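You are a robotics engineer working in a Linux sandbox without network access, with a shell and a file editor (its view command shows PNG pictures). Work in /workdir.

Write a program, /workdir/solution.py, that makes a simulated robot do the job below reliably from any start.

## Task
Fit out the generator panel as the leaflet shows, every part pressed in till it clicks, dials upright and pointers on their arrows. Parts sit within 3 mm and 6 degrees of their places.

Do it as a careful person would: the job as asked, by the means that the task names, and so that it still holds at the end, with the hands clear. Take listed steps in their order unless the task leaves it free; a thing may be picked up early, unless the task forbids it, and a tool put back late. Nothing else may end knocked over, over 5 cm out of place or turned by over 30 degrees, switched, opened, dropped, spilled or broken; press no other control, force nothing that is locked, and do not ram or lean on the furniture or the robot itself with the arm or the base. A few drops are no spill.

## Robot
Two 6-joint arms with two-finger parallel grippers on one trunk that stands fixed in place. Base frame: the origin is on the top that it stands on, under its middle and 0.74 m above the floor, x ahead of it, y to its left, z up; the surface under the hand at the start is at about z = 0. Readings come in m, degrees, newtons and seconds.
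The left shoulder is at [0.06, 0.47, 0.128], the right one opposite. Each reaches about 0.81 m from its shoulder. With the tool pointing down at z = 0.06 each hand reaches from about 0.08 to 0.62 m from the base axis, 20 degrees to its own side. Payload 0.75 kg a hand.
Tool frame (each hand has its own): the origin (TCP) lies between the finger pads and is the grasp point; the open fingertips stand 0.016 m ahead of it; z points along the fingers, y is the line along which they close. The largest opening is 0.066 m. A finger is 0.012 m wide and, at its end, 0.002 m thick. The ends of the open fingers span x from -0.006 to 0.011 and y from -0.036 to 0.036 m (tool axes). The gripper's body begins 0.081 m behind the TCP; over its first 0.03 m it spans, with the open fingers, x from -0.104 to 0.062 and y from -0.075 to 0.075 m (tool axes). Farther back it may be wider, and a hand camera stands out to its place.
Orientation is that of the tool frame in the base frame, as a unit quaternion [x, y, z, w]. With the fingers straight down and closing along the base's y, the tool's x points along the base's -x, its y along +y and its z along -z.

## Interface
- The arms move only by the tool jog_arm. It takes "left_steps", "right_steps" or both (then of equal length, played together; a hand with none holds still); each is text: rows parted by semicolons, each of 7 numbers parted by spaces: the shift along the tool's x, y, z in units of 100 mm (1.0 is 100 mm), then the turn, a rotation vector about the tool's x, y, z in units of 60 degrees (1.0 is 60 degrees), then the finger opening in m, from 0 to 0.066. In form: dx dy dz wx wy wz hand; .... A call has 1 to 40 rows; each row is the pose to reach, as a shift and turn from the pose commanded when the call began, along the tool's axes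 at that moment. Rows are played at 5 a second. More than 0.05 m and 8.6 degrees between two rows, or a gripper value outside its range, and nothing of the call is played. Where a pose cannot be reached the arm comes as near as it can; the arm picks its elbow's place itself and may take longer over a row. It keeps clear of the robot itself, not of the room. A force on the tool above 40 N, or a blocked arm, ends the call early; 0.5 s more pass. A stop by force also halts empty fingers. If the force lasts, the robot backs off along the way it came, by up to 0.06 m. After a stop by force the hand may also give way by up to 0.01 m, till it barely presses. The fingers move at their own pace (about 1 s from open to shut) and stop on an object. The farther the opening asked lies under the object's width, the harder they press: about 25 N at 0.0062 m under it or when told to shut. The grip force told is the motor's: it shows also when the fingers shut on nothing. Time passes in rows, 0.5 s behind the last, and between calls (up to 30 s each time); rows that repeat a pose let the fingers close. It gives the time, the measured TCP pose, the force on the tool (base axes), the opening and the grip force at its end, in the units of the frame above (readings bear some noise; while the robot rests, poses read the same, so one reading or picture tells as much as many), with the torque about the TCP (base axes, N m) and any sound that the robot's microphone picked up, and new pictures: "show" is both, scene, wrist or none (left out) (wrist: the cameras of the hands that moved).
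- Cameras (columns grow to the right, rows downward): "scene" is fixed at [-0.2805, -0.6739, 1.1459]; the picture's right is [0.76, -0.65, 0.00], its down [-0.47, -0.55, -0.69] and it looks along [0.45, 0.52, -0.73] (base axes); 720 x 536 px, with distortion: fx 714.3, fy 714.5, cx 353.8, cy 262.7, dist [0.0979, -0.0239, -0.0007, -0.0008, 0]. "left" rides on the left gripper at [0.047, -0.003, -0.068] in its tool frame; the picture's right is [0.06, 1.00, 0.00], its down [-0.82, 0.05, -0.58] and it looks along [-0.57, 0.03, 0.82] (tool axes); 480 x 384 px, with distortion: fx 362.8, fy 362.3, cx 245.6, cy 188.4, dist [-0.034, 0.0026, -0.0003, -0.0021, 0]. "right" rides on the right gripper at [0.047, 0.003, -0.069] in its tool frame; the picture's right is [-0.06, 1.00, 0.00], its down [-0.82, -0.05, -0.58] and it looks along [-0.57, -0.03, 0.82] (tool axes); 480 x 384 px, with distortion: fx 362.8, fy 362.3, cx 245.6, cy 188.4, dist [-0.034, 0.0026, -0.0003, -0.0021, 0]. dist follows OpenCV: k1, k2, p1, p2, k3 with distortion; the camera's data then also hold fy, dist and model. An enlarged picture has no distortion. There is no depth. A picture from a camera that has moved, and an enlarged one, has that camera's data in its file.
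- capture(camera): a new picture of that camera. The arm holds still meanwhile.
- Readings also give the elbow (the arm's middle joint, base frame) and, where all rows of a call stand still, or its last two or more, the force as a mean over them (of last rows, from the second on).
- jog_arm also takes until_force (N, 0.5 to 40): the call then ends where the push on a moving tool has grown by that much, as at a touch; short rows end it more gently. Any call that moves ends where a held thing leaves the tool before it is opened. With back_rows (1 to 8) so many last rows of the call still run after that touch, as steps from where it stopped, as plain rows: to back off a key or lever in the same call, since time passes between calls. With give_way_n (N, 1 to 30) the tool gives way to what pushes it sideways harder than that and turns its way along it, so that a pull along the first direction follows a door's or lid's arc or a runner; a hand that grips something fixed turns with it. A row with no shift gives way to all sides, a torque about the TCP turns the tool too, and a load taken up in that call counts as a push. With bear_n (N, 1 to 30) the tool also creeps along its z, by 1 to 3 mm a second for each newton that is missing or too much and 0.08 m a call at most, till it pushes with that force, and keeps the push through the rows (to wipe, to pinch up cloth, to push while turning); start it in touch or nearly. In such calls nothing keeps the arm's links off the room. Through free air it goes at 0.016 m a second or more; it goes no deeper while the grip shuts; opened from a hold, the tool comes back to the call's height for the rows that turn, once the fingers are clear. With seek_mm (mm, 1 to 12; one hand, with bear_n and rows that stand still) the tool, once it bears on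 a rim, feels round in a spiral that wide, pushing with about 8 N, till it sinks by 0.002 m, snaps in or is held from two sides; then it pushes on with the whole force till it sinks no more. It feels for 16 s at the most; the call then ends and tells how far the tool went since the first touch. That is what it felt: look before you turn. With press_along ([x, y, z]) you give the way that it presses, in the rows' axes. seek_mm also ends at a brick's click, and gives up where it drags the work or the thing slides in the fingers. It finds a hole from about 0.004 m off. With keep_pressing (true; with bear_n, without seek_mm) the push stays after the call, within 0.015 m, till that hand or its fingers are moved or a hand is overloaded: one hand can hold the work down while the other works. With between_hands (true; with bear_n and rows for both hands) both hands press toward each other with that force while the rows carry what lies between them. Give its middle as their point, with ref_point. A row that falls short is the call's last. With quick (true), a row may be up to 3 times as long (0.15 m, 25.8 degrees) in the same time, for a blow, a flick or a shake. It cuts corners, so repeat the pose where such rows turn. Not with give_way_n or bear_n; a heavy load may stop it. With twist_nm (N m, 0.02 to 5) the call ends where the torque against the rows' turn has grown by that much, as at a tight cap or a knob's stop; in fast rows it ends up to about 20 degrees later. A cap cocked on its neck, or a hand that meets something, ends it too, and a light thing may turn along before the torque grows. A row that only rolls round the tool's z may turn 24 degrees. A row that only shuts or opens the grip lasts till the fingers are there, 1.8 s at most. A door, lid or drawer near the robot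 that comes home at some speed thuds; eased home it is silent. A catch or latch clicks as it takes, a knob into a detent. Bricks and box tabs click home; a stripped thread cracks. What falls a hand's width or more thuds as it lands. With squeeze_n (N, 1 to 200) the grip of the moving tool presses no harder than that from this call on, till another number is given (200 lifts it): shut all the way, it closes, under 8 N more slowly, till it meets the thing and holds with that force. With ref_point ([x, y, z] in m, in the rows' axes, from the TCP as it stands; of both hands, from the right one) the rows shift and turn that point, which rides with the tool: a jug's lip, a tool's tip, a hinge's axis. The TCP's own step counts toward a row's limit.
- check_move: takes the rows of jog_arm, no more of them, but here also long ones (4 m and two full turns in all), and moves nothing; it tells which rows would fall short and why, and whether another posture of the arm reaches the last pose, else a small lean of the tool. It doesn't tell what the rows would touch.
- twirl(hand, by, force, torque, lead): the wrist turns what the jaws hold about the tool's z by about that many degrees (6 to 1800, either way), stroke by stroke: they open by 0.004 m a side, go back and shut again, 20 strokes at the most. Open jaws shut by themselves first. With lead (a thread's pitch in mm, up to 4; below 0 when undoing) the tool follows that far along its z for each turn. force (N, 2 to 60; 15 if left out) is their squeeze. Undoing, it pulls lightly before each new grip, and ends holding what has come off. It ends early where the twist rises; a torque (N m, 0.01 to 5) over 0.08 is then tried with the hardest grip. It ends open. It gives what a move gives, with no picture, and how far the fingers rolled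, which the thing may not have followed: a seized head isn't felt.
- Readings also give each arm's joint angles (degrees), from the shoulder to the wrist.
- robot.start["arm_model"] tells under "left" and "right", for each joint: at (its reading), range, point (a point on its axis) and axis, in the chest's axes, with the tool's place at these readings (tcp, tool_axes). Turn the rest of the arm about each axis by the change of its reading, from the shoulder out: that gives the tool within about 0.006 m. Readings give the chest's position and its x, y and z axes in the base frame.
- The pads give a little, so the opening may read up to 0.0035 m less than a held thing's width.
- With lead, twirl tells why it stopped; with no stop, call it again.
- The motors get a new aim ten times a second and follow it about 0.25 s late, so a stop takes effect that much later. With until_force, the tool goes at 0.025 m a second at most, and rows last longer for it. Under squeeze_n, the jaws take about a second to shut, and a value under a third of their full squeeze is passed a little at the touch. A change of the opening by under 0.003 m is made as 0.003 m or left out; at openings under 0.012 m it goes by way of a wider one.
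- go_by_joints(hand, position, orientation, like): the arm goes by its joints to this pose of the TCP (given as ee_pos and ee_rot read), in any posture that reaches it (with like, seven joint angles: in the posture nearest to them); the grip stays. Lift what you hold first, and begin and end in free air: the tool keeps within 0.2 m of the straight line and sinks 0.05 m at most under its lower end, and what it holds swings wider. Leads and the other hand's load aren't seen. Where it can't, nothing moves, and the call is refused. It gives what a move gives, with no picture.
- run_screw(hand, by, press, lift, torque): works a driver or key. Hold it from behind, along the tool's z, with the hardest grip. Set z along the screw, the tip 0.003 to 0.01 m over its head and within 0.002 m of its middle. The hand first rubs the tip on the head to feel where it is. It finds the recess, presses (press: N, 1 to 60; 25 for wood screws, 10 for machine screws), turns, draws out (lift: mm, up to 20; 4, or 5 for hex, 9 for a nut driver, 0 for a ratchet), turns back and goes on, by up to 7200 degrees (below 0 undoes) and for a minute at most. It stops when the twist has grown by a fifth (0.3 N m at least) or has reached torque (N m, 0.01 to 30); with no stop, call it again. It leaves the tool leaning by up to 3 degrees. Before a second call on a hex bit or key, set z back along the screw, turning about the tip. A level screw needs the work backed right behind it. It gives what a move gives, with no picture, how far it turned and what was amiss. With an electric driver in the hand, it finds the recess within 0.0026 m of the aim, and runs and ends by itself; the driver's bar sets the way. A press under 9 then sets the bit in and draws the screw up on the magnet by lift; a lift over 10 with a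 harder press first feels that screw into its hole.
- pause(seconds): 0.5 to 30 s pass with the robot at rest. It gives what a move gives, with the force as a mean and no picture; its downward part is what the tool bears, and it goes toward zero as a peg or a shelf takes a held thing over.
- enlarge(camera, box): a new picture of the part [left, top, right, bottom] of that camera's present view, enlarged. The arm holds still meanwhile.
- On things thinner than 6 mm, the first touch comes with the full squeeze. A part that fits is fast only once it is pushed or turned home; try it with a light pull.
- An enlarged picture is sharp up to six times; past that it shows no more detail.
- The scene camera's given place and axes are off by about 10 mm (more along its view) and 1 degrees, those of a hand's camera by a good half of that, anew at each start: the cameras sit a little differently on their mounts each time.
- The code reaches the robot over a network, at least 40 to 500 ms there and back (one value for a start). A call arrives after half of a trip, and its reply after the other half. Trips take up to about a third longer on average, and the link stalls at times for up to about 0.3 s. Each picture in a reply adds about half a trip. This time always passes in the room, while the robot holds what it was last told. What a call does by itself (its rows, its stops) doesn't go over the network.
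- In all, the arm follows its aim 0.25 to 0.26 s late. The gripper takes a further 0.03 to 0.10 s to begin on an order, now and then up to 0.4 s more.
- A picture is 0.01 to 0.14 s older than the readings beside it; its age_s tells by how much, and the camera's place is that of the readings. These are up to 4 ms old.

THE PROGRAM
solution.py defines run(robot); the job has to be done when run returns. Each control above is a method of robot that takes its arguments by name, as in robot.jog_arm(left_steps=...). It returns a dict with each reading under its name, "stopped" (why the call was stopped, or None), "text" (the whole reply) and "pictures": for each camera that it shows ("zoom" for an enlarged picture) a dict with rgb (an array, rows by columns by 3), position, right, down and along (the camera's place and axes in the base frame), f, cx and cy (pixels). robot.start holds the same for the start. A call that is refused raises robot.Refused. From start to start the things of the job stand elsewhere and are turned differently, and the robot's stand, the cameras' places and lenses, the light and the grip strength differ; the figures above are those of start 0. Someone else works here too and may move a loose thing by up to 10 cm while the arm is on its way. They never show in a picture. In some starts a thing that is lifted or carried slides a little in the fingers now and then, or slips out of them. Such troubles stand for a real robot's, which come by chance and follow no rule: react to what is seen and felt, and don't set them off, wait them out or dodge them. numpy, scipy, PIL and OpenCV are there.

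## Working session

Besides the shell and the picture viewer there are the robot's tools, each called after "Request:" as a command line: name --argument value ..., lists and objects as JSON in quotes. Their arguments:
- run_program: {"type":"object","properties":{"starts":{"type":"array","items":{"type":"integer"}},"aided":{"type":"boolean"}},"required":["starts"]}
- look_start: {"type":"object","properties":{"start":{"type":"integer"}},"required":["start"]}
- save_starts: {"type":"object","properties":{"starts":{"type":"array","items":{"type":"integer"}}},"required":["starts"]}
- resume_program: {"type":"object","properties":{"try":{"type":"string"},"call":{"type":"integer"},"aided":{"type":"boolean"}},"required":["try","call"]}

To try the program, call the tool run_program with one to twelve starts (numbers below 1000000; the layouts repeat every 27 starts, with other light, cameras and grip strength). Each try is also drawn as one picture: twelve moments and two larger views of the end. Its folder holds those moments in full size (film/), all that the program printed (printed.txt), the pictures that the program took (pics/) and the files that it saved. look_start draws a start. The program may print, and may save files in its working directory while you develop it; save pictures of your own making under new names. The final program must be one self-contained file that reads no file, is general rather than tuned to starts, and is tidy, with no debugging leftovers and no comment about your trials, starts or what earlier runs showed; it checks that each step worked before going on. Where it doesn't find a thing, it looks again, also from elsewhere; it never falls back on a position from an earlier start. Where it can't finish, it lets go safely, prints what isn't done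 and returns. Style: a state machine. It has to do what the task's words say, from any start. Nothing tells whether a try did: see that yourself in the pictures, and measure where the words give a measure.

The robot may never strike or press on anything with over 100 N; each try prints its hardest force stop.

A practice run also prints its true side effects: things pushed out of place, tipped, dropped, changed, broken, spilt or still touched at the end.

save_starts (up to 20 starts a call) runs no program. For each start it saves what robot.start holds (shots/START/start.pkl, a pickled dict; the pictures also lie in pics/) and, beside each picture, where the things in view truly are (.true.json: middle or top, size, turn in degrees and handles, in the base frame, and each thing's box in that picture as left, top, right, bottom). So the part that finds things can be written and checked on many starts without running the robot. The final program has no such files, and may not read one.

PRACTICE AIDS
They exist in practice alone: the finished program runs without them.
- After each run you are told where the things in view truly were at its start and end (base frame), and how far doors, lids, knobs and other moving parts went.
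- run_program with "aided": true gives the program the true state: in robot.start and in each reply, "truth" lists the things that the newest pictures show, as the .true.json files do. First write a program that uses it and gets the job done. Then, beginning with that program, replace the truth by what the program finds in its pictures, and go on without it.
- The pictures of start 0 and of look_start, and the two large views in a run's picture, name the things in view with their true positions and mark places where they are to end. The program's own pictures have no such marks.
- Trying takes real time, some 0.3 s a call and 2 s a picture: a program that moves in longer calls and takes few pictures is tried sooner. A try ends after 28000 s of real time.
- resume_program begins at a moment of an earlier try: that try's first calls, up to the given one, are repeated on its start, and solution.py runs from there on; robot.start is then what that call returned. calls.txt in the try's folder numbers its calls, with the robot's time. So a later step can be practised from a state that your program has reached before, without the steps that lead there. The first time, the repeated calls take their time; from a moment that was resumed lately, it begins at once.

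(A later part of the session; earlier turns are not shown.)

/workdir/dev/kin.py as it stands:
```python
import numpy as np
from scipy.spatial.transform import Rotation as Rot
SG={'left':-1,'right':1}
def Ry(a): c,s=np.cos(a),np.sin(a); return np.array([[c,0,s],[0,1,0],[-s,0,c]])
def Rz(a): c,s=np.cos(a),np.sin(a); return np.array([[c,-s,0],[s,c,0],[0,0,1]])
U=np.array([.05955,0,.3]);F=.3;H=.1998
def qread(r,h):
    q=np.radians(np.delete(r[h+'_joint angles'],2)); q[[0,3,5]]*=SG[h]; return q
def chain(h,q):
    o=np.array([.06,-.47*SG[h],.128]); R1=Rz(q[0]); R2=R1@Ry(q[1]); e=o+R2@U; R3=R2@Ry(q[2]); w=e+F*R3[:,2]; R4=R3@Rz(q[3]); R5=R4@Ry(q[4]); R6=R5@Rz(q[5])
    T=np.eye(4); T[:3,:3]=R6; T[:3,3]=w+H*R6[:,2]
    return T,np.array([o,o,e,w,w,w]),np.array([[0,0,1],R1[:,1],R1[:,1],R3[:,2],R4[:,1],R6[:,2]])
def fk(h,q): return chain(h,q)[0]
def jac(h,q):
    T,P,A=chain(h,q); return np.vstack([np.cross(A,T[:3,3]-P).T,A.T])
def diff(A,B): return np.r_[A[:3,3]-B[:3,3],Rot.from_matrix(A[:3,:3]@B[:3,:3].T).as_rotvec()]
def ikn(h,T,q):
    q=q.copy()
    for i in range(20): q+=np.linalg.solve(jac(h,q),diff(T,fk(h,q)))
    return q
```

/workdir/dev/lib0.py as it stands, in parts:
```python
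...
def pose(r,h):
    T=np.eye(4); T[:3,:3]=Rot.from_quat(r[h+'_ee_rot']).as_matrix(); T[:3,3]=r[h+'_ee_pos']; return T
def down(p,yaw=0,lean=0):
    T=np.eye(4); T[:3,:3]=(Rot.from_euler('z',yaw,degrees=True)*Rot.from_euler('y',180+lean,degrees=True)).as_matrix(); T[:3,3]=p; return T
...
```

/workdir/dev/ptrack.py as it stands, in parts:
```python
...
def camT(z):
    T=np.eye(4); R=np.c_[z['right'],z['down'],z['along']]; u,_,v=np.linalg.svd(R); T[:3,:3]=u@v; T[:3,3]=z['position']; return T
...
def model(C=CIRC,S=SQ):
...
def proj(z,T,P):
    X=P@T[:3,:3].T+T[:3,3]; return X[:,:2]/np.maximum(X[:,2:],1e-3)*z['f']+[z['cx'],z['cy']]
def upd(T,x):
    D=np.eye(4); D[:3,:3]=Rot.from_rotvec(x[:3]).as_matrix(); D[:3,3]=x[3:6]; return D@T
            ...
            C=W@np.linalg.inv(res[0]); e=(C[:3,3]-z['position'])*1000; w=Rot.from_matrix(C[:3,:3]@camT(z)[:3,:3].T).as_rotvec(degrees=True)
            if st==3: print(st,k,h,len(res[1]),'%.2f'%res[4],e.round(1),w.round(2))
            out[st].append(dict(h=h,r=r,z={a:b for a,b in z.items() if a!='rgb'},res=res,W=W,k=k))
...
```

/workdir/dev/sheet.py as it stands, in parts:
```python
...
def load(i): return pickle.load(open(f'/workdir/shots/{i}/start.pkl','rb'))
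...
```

```bash
cd /workdir; sed -i 's/^CIRC=.*/CIRC=np.array([[-42.04,61.2,23.4],[30.55,61.15,11.83],[113,61.05,28.75],[-128.55,-65.65,11.8],[-73.2,-65.65,11.8],[-17.9,-65.65,11.8],[37.4,-65.65,11.8]],float)/; s/^SQ=.*/SQ=np.array([-118.2,61.05,22.85])/; s/if st==3: print/if 0: print/' dev/ptrack.py; python3 dev/ptrack.py; cat > dev/kfit.py <<'E'
import sys; sys.path.insert(0,'dev')
from ptrack import *
from kin import *; from lib0 import pose
out=pickle.load(open('dev/pnp.pkl','rb'))
np.set_printoptions(suppress=True,precision=2,linewidth=170)
P,N,I=model()
def grav(h,q):
    T,Pj,A=chain(h,q); o,e,w=Pj[0],Pj[2],Pj[3]; g=np.array([0,0,-9.81])
    ms=[(.8,(o+e)/2,2),(.7,(e+w)/2,4),(.7,w+T[:3,:3]@[-.015,0,.08],6)]
    return np.array([sum(A[j]@np.cross(c-Pj[j],m*g) for m,c,n in ms if j<n) for j in range(6)])
for st in out:
  for h in SG:
    L=[o for o in out[st] if o['h']==h and len(o['res'][1])>75]
    M=[np.linalg.inv(pose(o['r'],h))@camT(o['z']) for o in L]; M0=np.eye(4); M0[:3,3]=np.mean([m[:3,3] for m in M],0); M0[:3,:3]=Rot.from_matrix([m[:3,:3] for m in M]).mean().as_matrix()
    for o in L:
        o['q']=ikn(h,camT(o['z'])@np.linalg.inv(M0),qread(o['r'],h)); o['g']=grav(h,o['q'])
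        o['tf']=jac(h,o['q']).T@np.r_[o['r'][h+'_ft_force'],o['r'][h+'_moment']]
    for mode in ('off','off+g','all'):
        def cam(x,o):
            dq=x[:6]+(mode!='off')*(x[6:12]*o['g']+x[12:18]*np.tanh(o['g']/.05))+(mode=='all')*x[29:35]*o['tf']
            return fk(h,o['q']+np.radians(dq))@M0@upd(np.eye(4),x[18:24]*([1/57.3]*3+[.001]*3))
        def res(x):
            R=[]
            for o in L:
                W=o['W'].copy(); W[2,3]+=x[24]/1000; T=np.linalg.inv(cam(x,o))@W; _,idx,q,n,_=o['res']; z=dict(o['z']); z['f']*=1+x[25]/100; z['cx']+=x[26]; z['cy']+=x[27]
                R.append(((proj(z,T,P[idx]*(1+x[28]/100))-q)*n).sum(1)*(1 if o['k']%28<15 else .5))
            return np.r_[np.concatenate(R),x*.3]
        r=least_squares(res,np.zeros(35),loss='soft_l1',f_scale=.5); x=r.x
        if mode!='off': print(st,h,mode,'rms %.2f'%r.fun.std(),'off',x[:6],'comp',x[7:12],'lash',x[13:18],'\n     mount',x[18:24],'z,f,cx,cy,sc',x[24:29],x[29:35] if mode=='all' else '')
        else: print(st,h,mode,'rms %.2f'%r.fun.std())
E
time python3 dev/kfit.py
```

```text
3 left off rms 0.41
3 left off+g rms 0.39 off [ 0.15 -0.17 -0.11 -0.56  0.34  0.87] comp [ 0.01  0.01 -0.43  0.35 -0.03] lash [-0.17 -0.11  0.02 -0.04 -0.63] 
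     mount [ 0.25 -0.49  0.91 -0.22  3.89  6.9 ] z,f,cx,cy,sc [ 4.09  0.14 -0.65  1.14 -0.53] 
3 left all rms 0.38 off [ 0.17 -0.15  0.   -0.59  0.37  0.88] comp [ 0.01 -0.07 -0.4   0.43  0.01] lash [-0.15  0.    0.03 -0.06  0.22] 
     mount [ 0.21 -0.48  0.92 -0.22  4.17  6.43] z,f,cx,cy,sc [ 4.59  0.18 -0.6   1.21 -0.56] [ 0.03 -0.    0.01 -0.08 -0.01  1.21]
3 right off rms 0.30
3 right off+g rms 0.28 off [ 0.11 -0.43 -0.44  0.58 -0.54  3.75] comp [ 0.04  0.24 -0.67 -0.19  0.01] lash [-0.43 -0.44  0.04 -0.06  0.19] 
     mount [-0.23 -0.14  0.06  7.08  3.24  7.52] z,f,cx,cy,sc [ 7.4   0.04  0.19  1.36 -1.22] 
3 right all rms 0.27 off [ 0.08 -0.39 -0.4   0.6  -0.56  3.73] comp [ 0.03  0.23 -0.89 -0.58  0.02] lash [-0.39 -0.4   0.02 -0.08  0.45] 
     mount [-0.17 -0.11  0.06  7.17  3.52  6.62] z,f,cx,cy,sc [ 7.78 -0.01  0.35  1.22 -1.05] [-0.   -0.01  0.01  0.07 -0.01  0.12]
4 left off rms 0.83
4 left off+g rms 0.56 off [ 1.23  0.27 -0.59 -1.85  1.19  0.62] comp [-0.07  0.24 -0.82 -0.37 -0.07] lash [ 0.27 -0.59  0.03  0.06 -2.65] 
     mount [ 0.08  0.62  0.07  1.46 -1.75  7.09] z,f,cx,cy,sc [ 1.34  0.15  0.    0.57 -0.44] 
4 left all rms 0.53 off [ 1.26  0.27 -0.72 -1.88  1.28  0.62] comp [-0.07  0.31 -0.52 -0.47 -0.03] lash [ 0.27 -0.72  0.02  0.04 -0.66] 
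     mount [ 0.03  0.65  0.11  1.41 -1.91  7.48] z,f,cx,cy,sc [ 1.31  0.18  0.21  0.62 -0.53] [ 0.03  0.01 -0.   -0.02 -0.01 -1.87]
4 right off rms 1.97
4 right off+g rms 0.86 off [ 0.62  2.31  5.7  -4.09  0.53 -0.42] comp [-0.33 -3.83 -1.54  3.95 -0.09] lash [ 2.31  5.67  0.21  0.1  -2.  ] 
     mount [-0.22 -0.38 -0.32 -0.49 -2.5   6.75] z,f,cx,cy,sc [-6.85 -2.05 -3.71 -5.71  0.26] 
4 right all rms 0.76 off [ 0.43  2.73  6.73 -3.54  0.09 -0.34] comp [-0.49 -4.46 -5.91  3.22  0.06] lash [ 2.74  6.73  0.36 -0.06  2.2 ] 
     mount [ 0.38 -0.73 -0.59 -0.37 -1.14  9.83] z,f,cx,cy,sc [-3.79 -2.31 -4.29 -6.23 -1.97] [-0.03  0.13 -0.04 -1.24  0.05 -2.97]
14 left off rms 4.23
14 left off+g rms 3.61 off [-1.24  0.66 -2.26  3.9   0.89  0.59] comp [-0.04  1.09 -2.47 -2.23 -0.07] lash [ 0.66 -2.26  0.07  0.06 -1.94] 
     mount [  0.73   0.69  -0.49   2.63   3.04 -14.95] z,f,cx,cy,sc [ 4.46  0.49 -1.17  2.94 -1.07] 
14 left all rms 3.41 off [-1.24  0.56 -3.02  3.93  0.82  0.6 ] comp [ 0.    1.6  -3.46 -2.96 -0.06] lash [ 0.56 -3.02  0.09  0.04 -1.97] 
     mount [  0.68   0.73  -0.48   2.68   3.83 -16.85] z,f,cx,cy,sc [ 5.57  0.86 -1.    3.82 -1.23] [-0.03  0.04 -0.02  0.22  0.03  0.45]
14 right off rms 0.31
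14 right off+g rms 0.30 off [ 0.83  0.3   0.3  -2.23 -0.16  0.83] comp [-0.05 -0.21  0.57 -0.05  0.03] lash [ 0.3   0.3  -0.05  0.04  0.58] 
     mount [ 0.21 -1.39  1.64 -1.23 -3.93  3.53] z,f,cx,cy,sc [ 1.41 -0.27 -0.12 -1.95  0.15] 
14 right all rms 0.28 off [ 0.87  0.23  0.11 -2.28 -0.1   0.9 ] comp [-0.02 -0.14  0.71  0.35  0.05] lash [ 0.23  0.11 -0.02  0.08  1.13] 
     mount [ 0.07 -1.42  1.65 -1.17 -3.83  4.13] z,f,cx,cy,sc [ 1.6  -0.2  -0.25 -1.34 -0.14] [ 0.01  0.   -0.01 -0.06  0.02 -1.11]
10 left off rms 0.60
10 left off+g rms 0.46 off [ 0.78  0.38 -1.74 -0.95  1.69  2.86] comp [ 0.01  0.82 -1.33 -1.63 -0.05] lash [ 0.38 -1.74 -0.    0.02 -1.38] 
     mount [ -0.52  -0.8    1.17   0.25   1.32 -16.46] z,f,cx,cy,sc [ 5.68  0.73 -1.43  2.67 -1.28] 
10 left all rms 0.43 off [ 0.74  0.29 -2.   -0.9   1.59  2.97] comp [ 0.04  1.01 -1.07 -1.49 -0.06] lash [ 0.29 -2.    0.    0.03 -1.73] 
     mount [ -0.38  -0.76   1.03   0.36   0.5  -14.72] z,f,cx,cy,sc [ 3.81  0.59 -1.33  1.87 -1.16] [-0.02  0.02 -0.01  0.11  0.02 -0.33]
10 right off rms 0.31
10 right off+g rms 0.30 off [-0.59 -0.17 -0.38  1.03  0.84  0.32] comp [ 0.01  0.13 -0.35 -0.23 -0.04] lash [-0.17 -0.38  0.07  0.02 -0.81] 
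     mount [-0.82 -0.75  0.84 -1.06 -0.56  5.42] z,f,cx,cy,sc [ 5.85 -0.35  0.12 -0.66 -0.88] 
10 right all rms 0.30 off [-0.61 -0.18 -0.32  1.04  0.84  0.32] comp [ 0.01  0.08 -0.33  0.06 -0.03] lash [-0.18 -0.32  0.11  0.03 -0.57] 
     mount [-0.85 -0.76  0.83 -1.06 -0.83  6.07] z,f,cx,cy,sc [ 5.32 -0.33 -0.09 -0.67 -0.99] [ 0.02  0.01 -0.    0.04 -0.    0.08]
real	0m26.788s
user	0m52.018s
sys	0m0.100s
```

```bash
cd /workdir; cat > dev/kfit2.py <<'E'
import sys; sys.path.insert(0,'dev')
from ptrack import *
from kin import *; from lib0 import pose
out=pickle.load(open('dev/pnp.pkl','rb'))
np.set_printoptions(suppress=True,precision=2,linewidth=170)
def grav(h,q):
    T,Pj,A=chain(h,q); o,e,w=Pj[0],Pj[2],Pj[3]; g=np.array([0,0,-9.81])
    ms=[(.8,(o+e)/2,2),(.7,(e+w)/2,4),(.7,w+T[:3,:3]@[-.015,0,.08],6)]
    return np.array([sum(A[j]@np.cross(c-Pj[j],m*g) for m,c,n in ms if j<n) for j in range(6)])
for st,h in ((14,'left'),(4,'left'),(10,'left')):
    L=[o for o in out[st] if o['h']==h and len(o['res'][1])>60 and o['k']%28<17]
    M=[np.linalg.inv(pose(o['r'],h))@camT(o['z']) for o in L]; M0=np.eye(4); M0[:3,3]=np.mean([m[:3,3] for m in M],0); M0[:3,:3]=Rot.from_matrix([m[:3,:3] for m in M]).mean().as_matrix()
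    for o in L:
        o['q']=ikn(h,camT(o['z'])@np.linalg.inv(M0),qread(o['r'],h)); o['g']=grav(h,o['q']); W=o['W'].copy(); W[2,3]=.054; o['C']=W@np.linalg.inv(o['res'][0])
    Mx=lambda x:M0@upd(np.eye(4),x[6:12]*([1/57.3]*3+[.001]*3))
    def res(x): return np.r_[np.concatenate([diff(fk(h,o['q']+np.radians(x[:6]))@Mx(x),o['C'])*([1000]*3+[200]*3) for o in L]),x*.05]
    r=least_squares(res,np.zeros(12),loss='cauchy',f_scale=1); print(st,h,r.x); prev=L[0]['q']
    for o in L:
        qt=ikn(h,o['C']@np.linalg.inv(Mx(r.x)),o['q']); print('%2d %3d %.2f'%(o['k'],len(o['res'][1]),o['res'][4]),np.degrees(qt-o['q']),np.degrees(o['q']).round(0),o['g'][3:5]); prev=o['q']
E
python3 dev/kfit2.py
```

```text
14 left [ -1.37   0.63  -1.12   4.1    1.18   1.01   1.05   0.94  -1.     2.87   1.81 -11.8 ]
 0 211 0.22 [-1.49  0.58 -1.05  4.23  1.23  0.75] [-57. -13.  99.   0.  94.  -8.] [-0.02  0.1 ]
 1 222 0.23 [-1.32  0.61 -1.07  4.06  1.11  1.08] [-47.  -4.  92.  -0.  92.  34.] [0.06 0.09]
 2 194 0.28 [-1.4   0.65 -1.2   4.23  1.19  1.  ] [-56.  18.  72.  11. 107.  33.] [-0.05 -0.07]
 3 164 0.30 [-1.39  0.7  -1.21  4.17  1.28  1.05] [-53.   3.  95.   0.  84.  31.] [0.05 0.07]
 4 241 0.29 [-1.51  0.58 -1.01  4.22  1.12  0.83] [-44. -16. 106.  -5.  81.  30.] [0.1  0.17]
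 5 156 0.33 [-1.93  0.54 -1.04  4.52  0.64  0.47] [ -43.   10.   82.  -31.   77. -105.] [0.19 0.06]
 6 183 0.25 [-1.4   0.5  -1.01  4.15  1.07  0.9 ] [-50.   3.  83.  -1.  96.  27.] [0.05 0.08]
 7 124 0.30 [-1.68  2.01 -3.68  4.11  2.47  0.26] [-51.  37.  37. -15. 120. -43.] [ 0.06 -0.06]
 8 151 0.37 [-1.38  0.72 -1.26  4.09  1.35  1.03] [-51.   9.  95.  -0.  80.  -4.] [-0.    0.06]
 9 140 0.27 [-1.29  0.78 -1.19  3.94  1.31  1.21] [-56.   9.  90.   0.  81. -37.] [-0.06  0.08]
10 157 0.34 [-1.43  0.67 -1.34  4.13  1.31  0.91] [-51.  27.  64.  -1. 107.  -1.] [ 0.   -0.07]
11 203 0.18 [-1.43  1.56 -2.6   4.2   1.94  1.29] [-77.  27.  51.  12. 104. -94.] [-0.21 -0.02]
12 149 0.25 [-1.29  0.63 -1.15  3.95  1.25  1.19] [-60.   4.  83.   0.  93. -39.] [-0.07  0.07]
13  93 0.25 [-13.55   0.24  -0.68   4.91  -5.1  -10.03] [ -3. -16. 112. -26.  83.  90.] [0.33 0.01]
14  94 0.31 [-1.25  0.63 -1.16  3.87  1.14  1.22] [-54.  19.  84.  -0.  78.  -4.] [-0.   0.1]
15  83 0.40 [-1.16  0.71 -1.36  3.73  1.27  1.33] [-54.  20.  85.  -0.  75.  -4.] [-0.01  0.1 ]
16  73 0.43 [-1.09  0.7  -1.24  3.57  1.15  1.55] [-54.  20.  86.  -0.  75.  -4.] [-0.01  0.1 ]
4 left [ 1.5   0.18 -0.67 -2.13  1.58  1.21 -0.11  0.69 -0.2   2.15 -1.77  5.17]
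 0 177 0.25 [ 1.61  0.13 -0.52 -2.12  1.55  1.24] [-57. -13. 100.   1.  94.  -8.] [-0.02  0.1 ]
 1 177 0.25 [ 1.71  0.09 -0.37 -2.28  1.27  1.47] [-47.  -4.  91.   0.  92.  34.] [0.06 0.09]
 2 145 0.34 [ 1.4   0.01 -0.35 -1.98  1.23  1.23] [-56.  18.  73.  11. 106.  33.] [-0.05 -0.07]
 3 130 0.29 [ 1.61  0.04 -0.4  -2.26  1.42  1.41] [-53.   2.  95.   0.  84.  31.] [0.05 0.08]
 4 181 0.28 [ 1.67  0.38 -0.66 -2.28  1.58  1.36] [-45. -16. 106.  -5.  81.  30.] [0.09 0.17]
 5 122 0.31 [ 1.1   0.81 -1.42 -1.94  1.82  0.53] [ -43.   10.   83.  -32.   77. -104.] [0.2  0.05]
 6 138 0.24 [ 1.58  0.01 -0.4  -2.2   1.37  1.24] [-50.   3.  82.  -0.  96.  27.] [0.05 0.08]
 7  89 0.34 [ 1.17  2.02 -4.03 -2.43  3.31  0.21] [-51.  38.  36. -15. 121. -43.] [ 0.06 -0.07]
 8 103 0.30 [ 1.67  0.43 -0.97 -2.43  1.83  1.6 ] [-51.   9.  95.  -0.  79.  -4.] [-0.    0.06]
 9  96 0.32 [ 1.84  0.48 -1.16 -2.6   1.97  1.78] [-56.   9.  91.   0.  81. -37.] [-0.06  0.08]
10 107 0.37 [ 1.01  0.63 -1.5  -1.77  2.13  0.66] [-50.  27.  65.  -1. 107.  -1.] [ 0.01 -0.08]
11 169 0.23 [ 1.48  0.65 -1.63 -2.05  2.    1.32] [-77.  26.  53.  12. 103. -93.] [-0.21 -0.02]
12 124 0.38 [ 3.31  0.23 -1.07 -3.68  2.1   3.55] [-60.   4.  83.  -0.  93. -38.] [-0.06  0.07]
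13 156 0.29 [ 0.55  0.51 -1.19 -1.57  1.61 -0.05] [ -3. -16. 112. -26.  83.  90.] [0.33 0.  ]
14  70 0.38 [ 0.91  0.59 -1.46 -1.63  2.3   0.38] [-54.  19.  84.   0.  78.  -4.] [-0.01  0.1 ]
10 left [  0.71   0.64  -1.26  -0.92   2.04   2.92  -0.25  -0.81   0.96   1.87  -0.77 -13.59]
 0 227 0.25 [ 0.75  0.65 -1.23 -0.85  2.09  2.98] [-60. -15. 101.   0.  94. -11.] [-0.02  0.1 ]
 1 226 0.26 [ 0.78  0.51 -1.09 -0.92  1.95  3.01] [-56. -10.  99.   0.  91.  26.] [0.04 0.1 ]
 2 207 0.30 [ 0.58  0.25 -0.68 -0.72  1.64  2.88] [-63.  13.  80.   9. 105.  26.] [-0.04 -0.08]
 3 168 0.25 [ 0.87  0.42 -0.98 -1.05  2.02  3.15] [-61.  -3. 102.   0.  82.  22.] [0.04 0.08]
 4 237 0.28 [ 0.86  0.61 -1.26 -0.99  2.2   3.03] [-56. -23. 112.  -3.  81.  19.] [0.06 0.19]
 5 186 0.29 [ 0.9   0.78 -1.42 -1.01  2.24  2.97] [ -49.    2.   93.  -31.   72. -108.] [0.19 0.07]
 6 212 0.25 [ 0.83  0.48 -1.12 -0.99  2.03  3.08] [-58.  -3.  90.  -0.  95.  19.] [0.04 0.08]
 7 156 0.32 [ 0.6   0.91 -1.81 -0.86  2.22  2.78] [-56.  27.  55. -15. 112. -47.] [ 0.07 -0.06]
 8 165 0.29 [ 0.82  0.76 -1.43 -0.96  2.3   3.01] [-59.   3. 104.  -1.  77. -11.] [-0.01  0.07]
 9 144 0.29 [ 1.16  0.76 -1.4  -1.26  2.16  3.55] [-64.   3.  97.   0.  80. -44.] [-0.07  0.08]
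10 172 0.37 [ 0.39  0.75 -1.43 -0.57  2.06  2.55] [-57.  21.  76.  -3. 102.  -8.] [ 0.01 -0.09]
11 156 0.23 [ 0.64  0.58 -1.39 -0.82  1.98  3.12] [-77.  27.  51.  12. 104. -93.] [-0.2  -0.03]
12 176 0.31 [ 0.56  0.64 -1.15 -0.71  1.95  2.78] [-67.   0.  89.   0.  92. -45.] [-0.07  0.06]
13 263 0.30 [ 0.68  0.82 -1.54 -1.    2.07  2.56] [ -4. -27. 121. -26.  84.  88.] [0.33 0.02]
14 118 0.35 [ 0.74  0.73 -1.33 -1.02  2.04  3.01] [-61.  13.  93.  -0.  75. -11.] [-0.01  0.1 ]
15 114 0.35 [ 0.72  0.78 -1.4  -0.99  2.04  2.94] [-61.  14.  94.   0.  72. -11.] [-0.02  0.1 ]
16 110 0.37 [ 0.7   0.77 -1.43 -0.94  2.12  2.87] [-61.  14.  94.   0.  71. -11.] [-0.02  0.1 ]
```

```bash
cd /workdir; (cat dev/kin.py dev/lib0.py; cat <<'E'
def run(robot):
    h='left'; rng=np.random.default_rng(0); r=robot.start; cmd=pose(r,h); log=[]
    def go(T,hold=1,tag='',step=.03,**k):
        nonlocal cmd,r
        D=np.linalg.inv(cmd)@T; t=D[:3,3]; w=Rot.from_matrix(D[:3,:3]).as_rotvec(degrees=True)
        n=int(max(1,np.ceil(np.linalg.norm(t)/step),np.ceil(np.linalg.norm(w)/7)))
        rows=';'.join(' '.join('%.6f'%x for x in [*(t*min(1,i/n)*10),*(w*min(1,i/n)/60),.04]) for i in range(1,n+1+hold))
        r=robot.jog_arm(left_steps=rows,**k); cmd=T.copy(); log.append((tag,cmd,{a:b for a,b in r.items() if a!='pictures'}))
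    for P in ([.33,.1,.16],[.35,.45,.12]):
        T=down(P,-40); go(T,tag='big')
        for i in range(3): go(T,hold=4,tag='hold')
        q=ikn(h,T,qread(r,h))
        for j in range(6):
            for s in (1,-1):
                q[j]+=s*np.radians(2); go(fk(h,q),tag='j%d big'%j)
            for i in range(6):
                q[j]+=np.radians(.25); go(fk(h,q),hold=0,tag='j%d small'%j)
        for i in range(12):
            T=down(P+rng.uniform(-.03,.03,3),-40+rng.uniform(-20,20),rng.uniform(-10,10)); go(T,tag='rand',hold=i%3,step=[.03,.01][i%2])
    r=robot.go_by_joints(hand=h,position=[.3,.2,.2],orientation=[0,1,0,0]); cmd=down([.3,.2,.2]); log.append(('gbj',cmd,r))
    go(cmd,tag='hold')
    pickle.dump(log,open('data.pkl','wb'))
E
) > solution.py
```

```text
(no output)
```

Request:
run_program --starts '[3,16]'

```text
start 3: the program ran to its end; ended at 167 s after 130 calls; force stops 0; side effects: none; picture: runs/008_start3/film.png
truly, at the start (base frame, m): generator panel middle [0.32, 0.11, 0.033], turned -90.0 degrees; square speed meter middle [0.553, 0.396, 0.02], turned -63.0 degrees; round oil gauge middle [0.6, -0.208, 0.02], turned 121.0 degrees; alarm buzzer middle [0.262, 0.424, 0.017], turned -90.0 degrees; red mushroom button middle [0.365, -0.105, 0.024], turned 70.0 degrees; panel bulb middle [0.131, 0.265, 0.007], turned 169.0 degrees; panel bulb middle [0.299, -0.203, 0.007], turned -51.0 degrees; panel bulb middle [0.202, 0.352, 0.007], turned 116.0 degrees; panel bulb middle [0.458, 0.055, 0.007], turned -91.0 degrees; white lamp lens middle [0.124, 0.048, 0.014], turned -135.0 degrees; green lamp lens middle [0.552, 0.47, 0.014], turned -111.0 degrees; orange lamp lens middle [0.464, -0.109, 0.014], turned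 -79.0 degrees; red lamp lens middle [0.358, 0.462, 0.014], turned -156.0 degrees; blue push button middle [0.144, -0.021, 0.013], turned 100.0 degrees; green push button middle [0.265, 0.339, 0.013], turned 37.0 degrees; red push button middle [0.029, -0.134, 0.013], turned -12.0 degrees
truly, at the end (base frame, m): generator panel middle [0.32, 0.11, 0.033], turned -90.0 degrees; square speed meter middle [0.553, 0.396, 0.02], turned -63.0 degrees; round oil gauge middle [0.6, -0.208, 0.02], turned 121.0 degrees; red mushroom button middle [0.365, -0.105, 0.024], turned 70.0 degrees; panel bulb middle [0.131, 0.265, 0.007], turned 169.0 degrees; panel bulb middle [0.299, -0.203, 0.007], turned -51.0 degrees; panel bulb middle [0.202, 0.352, 0.007], turned 116.0 degrees; panel bulb middle [0.458, 0.055, 0.007], turned -91.0 degrees; white lamp lens middle [0.124, 0.048, 0.014], turned -135.0 degrees; green lamp lens middle [0.552, 0.47, 0.014], turned -111.0 degrees; orange lamp lens middle [0.464, -0.109, 0.014], turned -79.0 degrees; red lamp lens middle [0.358, 0.462, 0.014], turned -156.0 degrees; blue push button middle [0.144, -0.021, 0.013], turned 100.0 degrees; green push button middle [0.265, 0.339, 0.013], turned 37.0 degrees; red push button middle [0.029, -0.134, 0.013], turned -12.0 degrees; yellow push button middle [0.112, 0.333, 0.013], turned -66.0 degrees

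start 16: the program ran to its end; ended at 135 s after 130 calls; force stops 0; side effects: none; picture: runs/008_start16/film.png
truly, at the start (base frame, m): generator panel middle [0.323, 0.106, 0.033], turned -90.0 degrees; square speed meter middle [0.536, 0.342, 0.02], turned 101.0 degrees; round oil gauge middle [0.451, -0.169, 0.02], turned 180.0 degrees; alarm buzzer middle [0.387, 0.399, 0.017], turned 92.0 degrees; red mushroom button middle [0.265, -0.123, 0.024], turned -86.0 degrees; panel bulb middle [0.435, 0.323, 0.007], turned -146.0 degrees; panel bulb middle [0.207, -0.099, 0.007], turned 87.0 degrees; panel bulb middle [0.148, 0.195, 0.007], turned 115.0 degrees; panel bulb middle [0.1, 0.051, 0.007], turned -15.0 degrees; white lamp lens middle [0.122, 0.101, 0.014], turned 111.0 degrees; green lamp lens middle [0.293, 0.358, 0.014], turned -30.0 degrees; orange lamp lens middle [0.337, -0.197, 0.014], turned -171.0 degrees; red lamp lens middle [0.357, 0.327, 0.014], turned 125.0 degrees; blue push button middle [0.069, -0.106, 0.013], turned 40.0 degrees; green push button middle [0.228, 0.393, 0.013], turned -28.0 degrees; red push button middle [0.147, -0.122, 0.013], turned 171.0 degrees
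truly, at the end (base frame, m): generator panel middle [0.323, 0.106, 0.033], turned -90.0 degrees; square speed meter middle [0.536, 0.342, 0.02], turned 101.0 degrees; round oil gauge middle [0.451, -0.169, 0.02], turned 180.0 degrees; alarm buzzer middle [0.387, 0.399, 0.017], turned 92.0 degrees; red mushroom button middle [0.265, -0.123, 0.024], turned -86.0 degrees; panel bulb middle [0.435, 0.323, 0.007], turned -146.0 degrees; panel bulb middle [0.207, -0.099, 0.007], turned 87.0 degrees; panel bulb middle [0.148, 0.195, 0.007], turned 115.0 degrees; panel bulb middle [0.1, 0.051, 0.007], turned -15.0 degrees; white lamp lens middle [0.122, 0.101, 0.014], turned 111.0 degrees; green lamp lens middle [0.293, 0.358, 0.014], turned -30.0 degrees; orange lamp lens middle [0.337, -0.197, 0.014], turned -171.0 degrees; red lamp lens middle [0.357, 0.327, 0.014], turned 125.0 degrees; blue push button middle [0.069, -0.106, 0.013], turned 40.0 degrees; green push button middle [0.228, 0.393, 0.013], turned -28.0 degrees; red push button middle [0.147, -0.122, 0.013], turned 171.0 degrees
```

```bash
cd /workdir; cat > dev/fr.py <<'E'
import sys,pickle; sys.path.insert(0,'dev')
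from kin import *; from lib0 import pose
np.set_printoptions(suppress=True,precision=2,linewidth=170,floatmode='fixed',sign=' ')
h='left'
for st in (3,16):
    log=pickle.load(open(f'runs/008_start{st}/data.pkl','rb')); E=[];TT=[];pq=None
    for k,(tag,cmd,r) in enumerate(log):
        q=qread(r,h); qc=ikn(h,cmd,q); tf=jac(h,q).T@np.r_[r[h+'_ft_force'],r[h+'_moment']]
        if st==3 and (k<64 or k>len(log)-3): print('%-9s'%tag,np.degrees(qc-q),'moved',np.degrees(q-pq) if pq is not None else '')
        E.append(np.degrees(qc-q));TT.append(tf);pq=q
    E=np.array(E);TT=np.array(TT)
    for j in range(6):
        c=np.polyfit(TT[:,j],E[:,j],1); print(st,j,'deg/Nm',c,'resid %.3f'%np.std(E[:,j]-np.polyval(c,TT[:,j])),np.percentile(E[:,j],[2,15,85,98]))
E
python3 dev/fr.py
```

```text
big       [-1.08  0.80 -0.61 -0.60 -0.38 -0.98] moved 
hold      [-1.08  0.80 -0.51 -0.70 -0.38 -0.98] moved [ 0.00  0.00 -0.10  0.10  0.00  0.00]
hold      [-1.08  0.70 -0.41 -0.70 -0.38 -0.98] moved [ 0.00  0.10 -0.10  0.00  0.00  0.00]
hold      [-1.08  0.70 -0.41 -0.70 -0.48 -0.98] moved [ 0.00  0.00  0.00  0.00  0.10  0.00]
j0 big    [ 0.62  0.50 -0.11 -0.30 -0.68 -1.48] moved [ 0.30  0.20 -0.30 -0.40  0.20  0.50]
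j0 big    [-1.18  0.50 -0.01 -0.70 -0.68 -1.38] moved [-0.20  0.00 -0.10  0.40  0.00 -0.10]
j0 small  [-0.83  0.50 -0.01 -0.70 -0.68 -1.38] moved [-0.10  0.00  0.00  0.00  0.00  0.00]
j0 small  [-0.58  0.40 -0.01 -0.70 -0.68 -1.38] moved [ 0.00  0.10  0.00  0.00  0.00  0.00]
j0 small  [-0.43  0.40 -0.01 -0.70 -0.68 -1.48] moved [ 0.10  0.00  0.00  0.00  0.00  0.10]
j0 small  [-0.18  0.40 -0.01 -0.60 -0.68 -1.58] moved [ 0.00  0.00  0.00 -0.10  0.00  0.10]
j0 small  [ 0.07  0.40 -0.01 -0.60 -0.68 -1.58] moved [ 0.00  0.00  0.00  0.00  0.00  0.00]
j0 small  [ 0.32  0.40 -0.01 -0.60 -0.68 -1.58] moved [ 0.00  0.00  0.00  0.00  0.00  0.00]
j1 big    [ 0.12  0.70  0.09 -0.40 -0.68 -1.78] moved [ 0.20  1.70 -0.10 -0.20  0.00  0.20]
j1 big    [ 0.22 -1.30  0.09 -0.40 -0.68 -1.78] moved [-0.10  0.00  0.00  0.00  0.00  0.00]
j1 small  [ 0.12 -1.05  0.09 -0.40 -0.48 -1.78] moved [ 0.10  0.00  0.00  0.00 -0.20  0.00]
j1 small  [ 0.12 -0.80 -0.01 -0.40 -0.48 -1.78] moved [ 0.00  0.00  0.10  0.00  0.00  0.00]
j1 small  [ 0.12 -0.55 -0.01 -0.40 -0.38 -1.78] moved [ 0.00  0.00  0.00  0.00 -0.10  0.00]
j1 small  [ 0.12 -0.30 -0.01 -0.40 -0.38 -1.78] moved [ 0.00  0.00  0.00  0.00  0.00  0.00]
j1 small  [ 0.12 -0.05 -0.01 -0.40 -0.38 -1.78] moved [ 0.00  0.00  0.00  0.00  0.00  0.00]
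j1 small  [ 0.12  0.20 -0.01 -0.40 -0.48 -1.78] moved [ 0.00  0.00  0.00  0.00  0.10  0.00]
j2 big    [ 0.12  0.20  0.29 -0.60 -0.38 -0.78] moved [ 0.00  0.00  1.70  0.20 -0.10 -1.00]
j2 big    [ 0.12 -0.20 -0.81 -1.00 -0.48 -0.98] moved [ 0.00  0.40 -0.90  0.40  0.10  0.20]
j2 small  [ 0.12 -0.20 -0.46 -1.00 -0.48 -0.98] moved [ 0.00  0.00 -0.10  0.00  0.00  0.00]
j2 small  [ 0.02 -0.20 -0.11 -1.00 -0.58 -1.08] moved [ 0.10  0.00 -0.10  0.00  0.10  0.10]
j2 small  [ 0.02 -0.20  0.14 -0.90 -0.38 -1.28] moved [ 0.00  0.00  0.00 -0.10 -0.20  0.20]
j2 small  [-0.08 -0.20  0.29 -0.60 -0.38 -1.18] moved [ 0.10  0.00  0.10 -0.30  0.00 -0.10]
j2 small  [-0.08 -0.20  0.04 -0.40  0.02  0.02] moved [ 0.00  0.00  0.50 -0.20 -0.40 -1.20]
j2 small  [ 0.12 -0.30  0.29 -0.40 -0.08  0.12] moved [-0.20  0.10  0.00  0.00  0.10 -0.10]
j3 big    [ 0.12 -0.30  0.09 -0.30 -0.08  0.12] moved [ 0.00  0.00  0.20  1.90  0.00  0.00]
j3 big    [ 0.12 -0.30  0.09 -0.50 -0.28  0.12] moved [ 0.00  0.00  0.00 -1.80  0.20  0.00]
j3 small  [ 0.12 -0.30  0.09 -0.15 -0.28  0.02] moved [ 0.00  0.00  0.00 -0.10  0.00  0.10]
j3 small  [ 0.12 -0.30  0.09 -0.40 -0.28  0.12] moved [ 0.00  0.00  0.00  0.50  0.00 -0.10]
j3 small  [ 0.12 -0.30  0.09 -0.15 -0.28  0.12] moved [ 0.00  0.00  0.00  0.00  0.00  0.00]
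j3 small  [ 0.12 -0.30  0.09 -0.30 -0.28  0.12] moved [ 0.00  0.00  0.00  0.40  0.00  0.00]
j3 small  [ 0.12 -0.30  0.09 -0.05 -0.28  0.12] moved [ 0.00  0.00  0.00  0.00  0.00  0.00]
j3 small  [ 0.12 -0.30  0.09 -0.20 -0.28  0.12] moved [ 0.00  0.00  0.00  0.40  0.00  0.00]
j4 big    [ 0.12 -0.30  0.09 -0.30 -0.08  0.12] moved [ 0.00  0.00  0.00  0.10  1.80  0.00]
j4 big    [ 0.12 -0.30  0.09 -0.40 -0.18  0.12] moved [ 0.00  0.00  0.00  0.10 -1.90  0.00]
j4 small  [ 0.12 -0.30  0.09 -0.40  0.07  0.12] moved [ 0.00  0.00  0.00  0.00  0.00  0.00]
j4 small  [ 0.12 -0.30 -0.01 -0.40  0.32  0.12] moved [ 0.00  0.00  0.10  0.00  0.00  0.00]
j4 small  [ 0.12 -0.30 -0.21 -0.40  0.47  0.12] moved [ 0.00  0.00  0.20  0.00  0.10  0.00]
j4 small  [ 0.12 -0.40 -0.21 -0.40  0.22  0.12] moved [ 0.00  0.10  0.00  0.00  0.50  0.00]
j4 small  [ 0.12 -0.40 -0.21 -0.40  0.07  0.12] moved [ 0.00  0.00  0.00  0.00  0.40  0.00]
j4 small  [ 0.12 -0.40 -0.21 -0.40  0.22  0.12] moved [ 0.00  0.00  0.00  0.00  0.10  0.00]
j5 big    [ 0.12 -0.40 -0.21 -0.40 -0.08  0.32] moved [ 0.00  0.00  0.00  0.00  0.30  1.80]
j5 big    [ 0.12 -0.40 -0.11 -0.30 -0.08 -0.08] moved [ 0.00  0.00 -0.10 -0.10  0.00 -1.60]
j5 small  [ 0.12 -0.40 -0.11 -0.30 -0.08  0.27] moved [ 0.00  0.00  0.00  0.00  0.00 -0.10]
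j5 small  [ 0.12 -0.40 -0.11 -0.40  0.12  0.52] moved [ 0.00  0.00  0.00  0.10 -0.20  0.00]
j5 small  [ 0.12 -0.40 -0.11 -0.30  0.12  0.27] moved [ 0.00  0.00  0.00 -0.10  0.00  0.50]
j5 small  [ 0.12 -0.40 -0.11 -0.30  0.12  0.52] moved [ 0.00  0.00  0.00  0.00  0.00  0.00]
j5 small  [ 0.12 -0.40 -0.01 -0.30 -0.28  0.47] moved [ 0.00  0.00 -0.10  0.00  0.40  0.30]
j5 small  [ 0.12 -0.40 -0.01 -0.50 -0.18  0.62] moved [ 0.00  0.00  0.00  0.20 -0.10  0.10]
rand      [-1.29  1.15 -1.49 -1.15  0.48  1.52] moved [-0.50  5.70 -8.50 -0.30  3.80 16.50]
rand      [-0.00  0.26 -1.86 -0.72  0.71  1.46] moved [  2.80   1.00  -7.50  -2.80   9.80 -17.10]
rand      [-2.49  0.16 -1.61 -2.04  0.32  0.22] moved [-1.60  3.40 -7.60  3.50  0.50 17.80]
rand      [ -1.54 -15.52  22.87  -1.23 -14.29  -6.46] moved [-1.00 -3.40  9.00 -1.00 -5.90 -4.10]
rand      [ -5.17  -6.47   8.01  -2.33  -4.73 -23.94] moved [ 0.00 -0.10  0.00  0.00  0.00  0.00]
rand      [ -3.93 -11.16  14.76  -1.99  -7.06 -24.54] moved [ 4.90 -1.50 -0.90 -0.40  3.40  5.20]
rand      [ -2.97  -6.62  12.81  -1.09  -6.53 -23.40] moved [-2.30  3.00  0.10 -0.10 -8.60 -3.90]
rand      [ -4.80  -8.41  10.54   0.36  -4.71 -25.17] moved [-0.80 -4.90  3.90  0.30  0.40 -9.50]
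rand      [ -3.65  -6.43  11.40   0.30  -5.91 -23.70] moved [ 0.30  2.00 -3.50 -1.20  0.10 23.90]
rand      [ -1.66  -5.73  11.22  -2.17  -3.76 -19.58] moved [ -0.60  10.20 -17.60   2.60  13.50   7.50]
rand      [ -2.92  -7.18   9.29   0.95  -3.17 -20.85] moved [  1.00  -7.90  14.10  -3.80 -13.30   2.00]
rand      [ -5.98  -4.63   4.92   3.55  -1.20 -24.79] moved [ -0.40 -13.20  21.50  -1.40 -14.10  -6.60]
gbj       [-0.27 -2.13 -0.29  0.20  0.12 -0.37] moved [-48.70 -15.00  -0.10   8.50  22.60 -96.60]
hold      [-0.17 -2.03 -0.29  0.20  0.12 -0.37] moved [-0.10 -0.10  0.00  0.00  0.00  0.00]
3 0 deg/Nm [-0.69  0.87] resid 1.491 [-4.29 -0.39  2.05  2.80]
3 1 deg/Nm [ -1.98 -14.01] resid 12.347 [-27.97 -26.07  -0.20   0.74]
3 2 deg/Nm [-0.75 17.68] resid 16.236 [-1.10 -0.11 33.76 34.89]
3 3 deg/Nm [-1.74  0.41] resid 0.937 [-2.01 -0.60  1.46  2.76]
3 4 deg/Nm [ 0.39 -4.00] resid 3.301 [-8.17 -6.95 -0.08  0.38]
3 5 deg/Nm [ 23.30 -11.80] resid 7.205 [-24.19 -16.51   0.12   0.56]
16 0 deg/Nm [-0.14  0.06] resid 0.132 [-0.20 -0.05  0.20  0.35]
16 1 deg/Nm [-0.08 -0.27] resid 0.603 [-1.95 -0.55  0.33  0.57]
16 2 deg/Nm [-0.07  0.10] resid 0.205 [-0.58 -0.11  0.29  0.58]
16 3 deg/Nm [-1.06 -0.10] resid 0.370 [-0.71 -0.50  0.40  0.54]
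16 4 deg/Nm [-0.06 -0.03] resid 0.250 [-0.58 -0.29  0.16  0.44]
16 5 deg/Nm [-0.91  0.08] resid 0.183 [-0.25 -0.08  0.26  0.52]
```

```bash
cd /workdir; cat > dev/fr.py <<'E'
import sys,pickle; sys.path.insert(0,'dev')
from kin import *; from lib0 import pose
np.set_printoptions(suppress=True,precision=1,linewidth=170,floatmode='fixed',sign=' ')
h='left'
log=pickle.load(open(f'runs/008_start3/data.pkl','rb'))
for k in (55,56): print(log[k][2]['text'][:300].split('time_s')[0],log[k][2]['stopped'],[l for l in log[k][2]['text'].split('\n') if not l.startswith(('left_','right_','chest'))], log[k][2]['left_joint angles'])
for st in (16,):
    log=pickle.load(open(f'runs/008_start{st}/data.pkl','rb')); pq=None
    for k,(tag,cmd,r) in enumerate(log):
        q=qread(r,h); qc=ikn(h,cmd,q); tf=jac(h,q).T@np.r_[r[h+'_ft_force'],r[h+'_moment']]
        if k<28 or 52<=k<68 or k>115: print('%-9s'%tag,np.degrees(qc-q),'mm',(pose(r,h)[:3,3]-cmd[:3,3])*1000,'tau',tf[:3])
E
python3 dev/fr.py
```

```text
 None ['time_s: 66.6', 'left hand out of reach, approached as far as the arm can: row 3 (row 3: the arm would meet the other arm; short by 0.012 m and 2.0 degrees)', "left joints allow a turn about the tool's z of: [170.0, -170.0]"] [52.8, 28.8, 0.0, 62.3, -1.4, 94.3, -0.1]
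 None ['time_s: 67.6', 'left hand out of reach, approached as far as the arm can: row 1 (row 1: the arm would meet the other arm; short by 0.015 m and 5.0 degrees)', "left joints allow a turn about the tool's z of: [170.0, -170.0]"] [52.8, 28.7, 0.0, 62.3, -1.4, 94.3, -0.1]
big       [-0.2  0.1 -0.2 -0.4 -0.6  0.2] mm [ 0.8  4.2 -0.4] tau [ 0.3  1.2  4.5]
hold      [-0.2  0.1 -0.1 -0.4 -0.6  0.2] mm [ 0.9  3.8 -0.2] tau [ 0.0  0.7  3.9]
hold      [-0.2 -0.0 -0.1 -0.4 -0.6  0.2] mm [ 1.1  3.7  0.1] tau [ 0.3  0.4  3.1]
hold      [-0.2 -0.0 -0.0 -0.4 -0.6  0.2] mm [ 1.2  3.4  0.2] tau [-0.2  0.6  3.0]
j0 big    [ 0.3 -0.0 -0.0 -0.6 -0.6  0.1] mm [-1.1  1.4  0.1] tau [-0.2  0.9  3.5]
j0 big    [-0.2 -0.0  0.1 -0.6 -0.6  0.2] mm [ 1.6  3.4  0.3] tau [ 0.1  0.6  3.3]
j0 small  [ 0.1 -0.0  0.1 -0.6 -0.6  0.2] mm [-0.0  2.1  0.3] tau [ 0.3  0.5  2.8]
j0 small  [ 0.2 -0.1  0.1 -0.6 -0.6  0.1] mm [-0.7  1.3 -0.4] tau [-0.3  1.3  4.5]
j0 small  [ 0.2 -0.2  0.2 -0.5 -0.6  0.1] mm [-0.2  1.4 -0.3] tau [-0.2  1.5  4.9]
j0 small  [ 0.2 -0.2  0.2 -0.5 -0.6 -0.1] mm [-0.7  0.5 -0.4] tau [-0.4  0.9  4.2]
j0 small  [ 0.2 -0.2  0.3 -0.5 -0.6  0.0] mm [-0.1  1.0 -0.3] tau [-0.5  0.6  2.8]
j0 small  [ 0.1 -0.2  0.3 -0.5 -0.6  0.0] mm [-0.1  0.9 -0.4] tau [-0.1  0.5  2.7]
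j1 big    [ 0.1  0.1  0.2 -0.5  0.0  0.0] mm [ 1.2 -0.2  2.2] tau [ 0.1 -0.4  1.0]
j1 big    [ 0.1 -2.0  0.3 -0.5 -0.3  0.0] mm [  1.1  -0.2 -14.6] tau [ 0.3  0.9 -1.0]
j1 small  [ 0.1 -1.8  0.3 -0.5 -0.1  0.0] mm [  1.7  -0.8 -12.4] tau [ 0.3 -0.6 -4.4]
j1 small  [ 0.1 -1.5  0.2 -0.5 -0.1  0.0] mm [  1.7  -0.6 -10.3] tau [ 0.7  0.4 -0.9]
j1 small  [ 0.1 -1.3  0.1 -0.5  0.1  0.0] mm [ 1.4 -0.4 -9.2] tau [-0.1 -1.0 -4.1]
j1 small  [ 0.1 -0.9  0.1 -0.4 -0.1  0.0] mm [ 0.6 -0.0 -7.4] tau [ 0.0  1.3  1.6]
j1 small  [ 0.1 -0.7  0.1 -0.4  0.0  0.0] mm [ 0.9 -0.0 -5.3] tau [-0.3 -0.0 -0.5]
j1 small  [ 0.0 -0.4  0.1 -0.4 -0.2 -0.1] mm [ 0.8  0.5 -3.3] tau [-0.6  0.8  2.1]
j2 big    [ 0.0 -0.4  0.3 -0.4  0.1 -0.1] mm [ 1.8 -0.6 -2.0] tau [-0.3 -1.7 -2.9]
j2 big    [ 0.0 -0.4  0.1 -0.4 -0.4 -0.1] mm [ 0.5  1.0 -2.9] tau [ 0.1  1.5  4.3]
j2 small  [ 0.0 -0.5  0.4 -0.4 -0.4 -0.1] mm [ 1.2  0.1 -1.5] tau [-0.2 -0.4  0.7]
j2 small  [ 0.0 -0.5  0.5 -0.4 -0.1 -0.1] mm [ 2.2 -0.8 -1.2] tau [ 0.2 -1.7 -3.1]
j2 small  [ 0.0 -0.5  0.5 -0.4 -0.1 -0.1] mm [ 2.2 -0.9 -0.6] tau [-0.0 -1.3 -2.0]
j2 small  [ 0.0 -0.5  0.6 -0.4 -0.1 -0.1] mm [ 2.2 -1.2 -0.6] tau [ 0.0 -1.5 -2.8]
j2 small  [ 0.0 -0.5  0.7 -0.4 -0.1 -0.1] mm [ 2.4 -1.6 -0.3] tau [ 0.2 -1.8 -2.5]
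j2 small  [ 0.0 -0.5  0.2 -0.4  0.0 -0.1] mm [ 1.6 -0.2 -2.6] tau [-0.1 -1.6 -2.9]
rand      [ 0.1  0.2 -0.5 -0.7  0.2  0.7] mm [ 0.8  2.1 -1.2] tau [ 0.4  1.9  4.9]
rand      [ 0.3  0.1 -0.5 -0.6  0.2 -0.1] mm [-1.0  0.3 -1.9] tau [-0.1  1.8  4.9]
rand      [ 0.0  0.1 -0.4 -0.4  0.0  0.2] mm [ 0.6  1.6 -1.3] tau [ 0.5  2.2  5.2]
rand      [ 0.1 -1.9  0.6 -0.5 -0.3  0.0] mm [  2.7  -1.3 -11.2] tau [ 0.4 -0.0 -3.8]
rand      [ 0.2 -0.2 -0.2 -0.8 -0.0  0.2] mm [ 0.9  1.1 -1.8] tau [-0.0  2.0  5.3]
rand      [ 0.5 -1.9  0.4 -0.5  0.3  0.2] mm [  1.5  -4.4 -12.3] tau [-0.2  0.1 -4.3]
rand      [ 0.0 -0.0 -0.1 -0.4 -0.8 -0.1] mm [-0.6  3.1 -0.5] tau [-0.1  1.7  5.0]
rand      [ 0.2 -2.2  0.4 -0.6 -0.2  0.3] mm [  2.1  -2.0 -14.7] tau [ 0.5  0.7 -2.1]
rand      [ 0.4 -0.0 -0.1 -0.8 -0.3  0.6] mm [-1.2  0.6 -1.2] tau [ 0.3  1.5  4.6]
rand      [ 0.3  0.1 -0.3 -0.4  0.1  0.5] mm [-1.1 -0.4 -0.8] tau [ 0.0  1.7  4.8]
rand      [ 0.2 -2.3  0.8 -0.9 -0.5  0.4] mm [  2.9  -1.7 -14.8] tau [ 0.2 -0.5 -4.9]
rand      [-0.2 -1.8  0.3 -0.1 -0.1 -0.1] mm [  2.5  -0.9 -12.6] tau [ 0.0 -1.1 -5.0]
big       [ 0.3 -0.4  0.3  0.5  0.0  0.2] mm [ 1.3 -2.7 -0.2] tau [-0.2 -0.4 -2.1]
hold      [ 0.2 -0.3  0.3  0.4  0.0  0.2] mm [ 1.2 -2.6 -0.4] tau [-0.2 -0.4 -2.2]
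hold      [ 0.2 -0.3  0.2  0.4  0.0  0.2] mm [ 1.0 -2.5 -0.5] tau [ 0.0 -0.2 -1.4]
hold      [ 0.2 -0.3  0.2  0.4  0.0  0.2] mm [ 0.9 -2.4 -0.6] tau [ 0.0  0.0 -1.5]
rand      [-0.2 -1.1  0.4 -0.1 -0.2 -0.1] mm [ 1.0  1.0 -3.2] tau [ 0.3 -0.4 -3.7]
rand      [ 0.2 -1.0 -0.5 -0.1  0.1  0.4] mm [-1.5 -0.7 -7.6] tau [-0.1  1.9  1.7]
rand      [ 0.2  0.6  0.2  0.2  0.2  0.1] mm [ 1.8 -1.7  4.0] tau [-0.4 -1.2 -2.1]
rand      [-0.3 -1.0 -0.6  0.2  0.4 -0.2] mm [-1.1  0.5 -8.3] tau [-0.2  2.0  2.0]
rand      [-0.2  0.3 -0.1  0.2 -0.4 -0.0] mm [-1.7  0.2  1.1] tau [-0.1  0.4  2.4]
rand      [-0.1  0.4 -0.4  0.5  0.3  0.1] mm [-1.4 -0.5  0.1] tau [ 0.3  0.9  3.9]
rand      [ 0.4  0.6 -0.3  0.3  0.0 -0.3] mm [-1.0 -2.7  2.1] tau [-0.2  0.1  2.0]
rand      [-0.2 -1.3 -0.4 -0.0  0.2 -0.3] mm [-0.8  1.1 -9.4] tau [ 0.3  2.0  1.8]
rand      [ 0.0 -1.1  0.4  0.0 -0.2  0.1] mm [ 1.5 -0.3 -3.6] tau [-0.3 -0.2 -3.6]
rand      [-0.2  0.6 -0.6  0.4  0.5  0.1] mm [-1.5 -0.3 -0.3] tau [ 0.4  0.8  3.8]
rand      [ 0.0  0.4 -0.3  0.2 -0.2  0.2] mm [-2.7  0.1  0.2] tau [ 0.4  0.6  3.3]
rand      [ 0.1 -1.1  0.4  0.1 -0.2 -0.1] mm [ 1.4 -1.0 -3.2] tau [-0.2 -0.2 -3.7]
gbj       [-0.2 -0.1 -0.8  0.2  0.1 -0.2] mm [-1.5  2.2 -4.7] tau [ 0.0  1.0  3.9]
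hold      [-0.1 -0.1 -0.7  0.1  0.0 -0.2] mm [-1.7  1.8 -4.6] tau [ 0.0  0.9  3.8]
```

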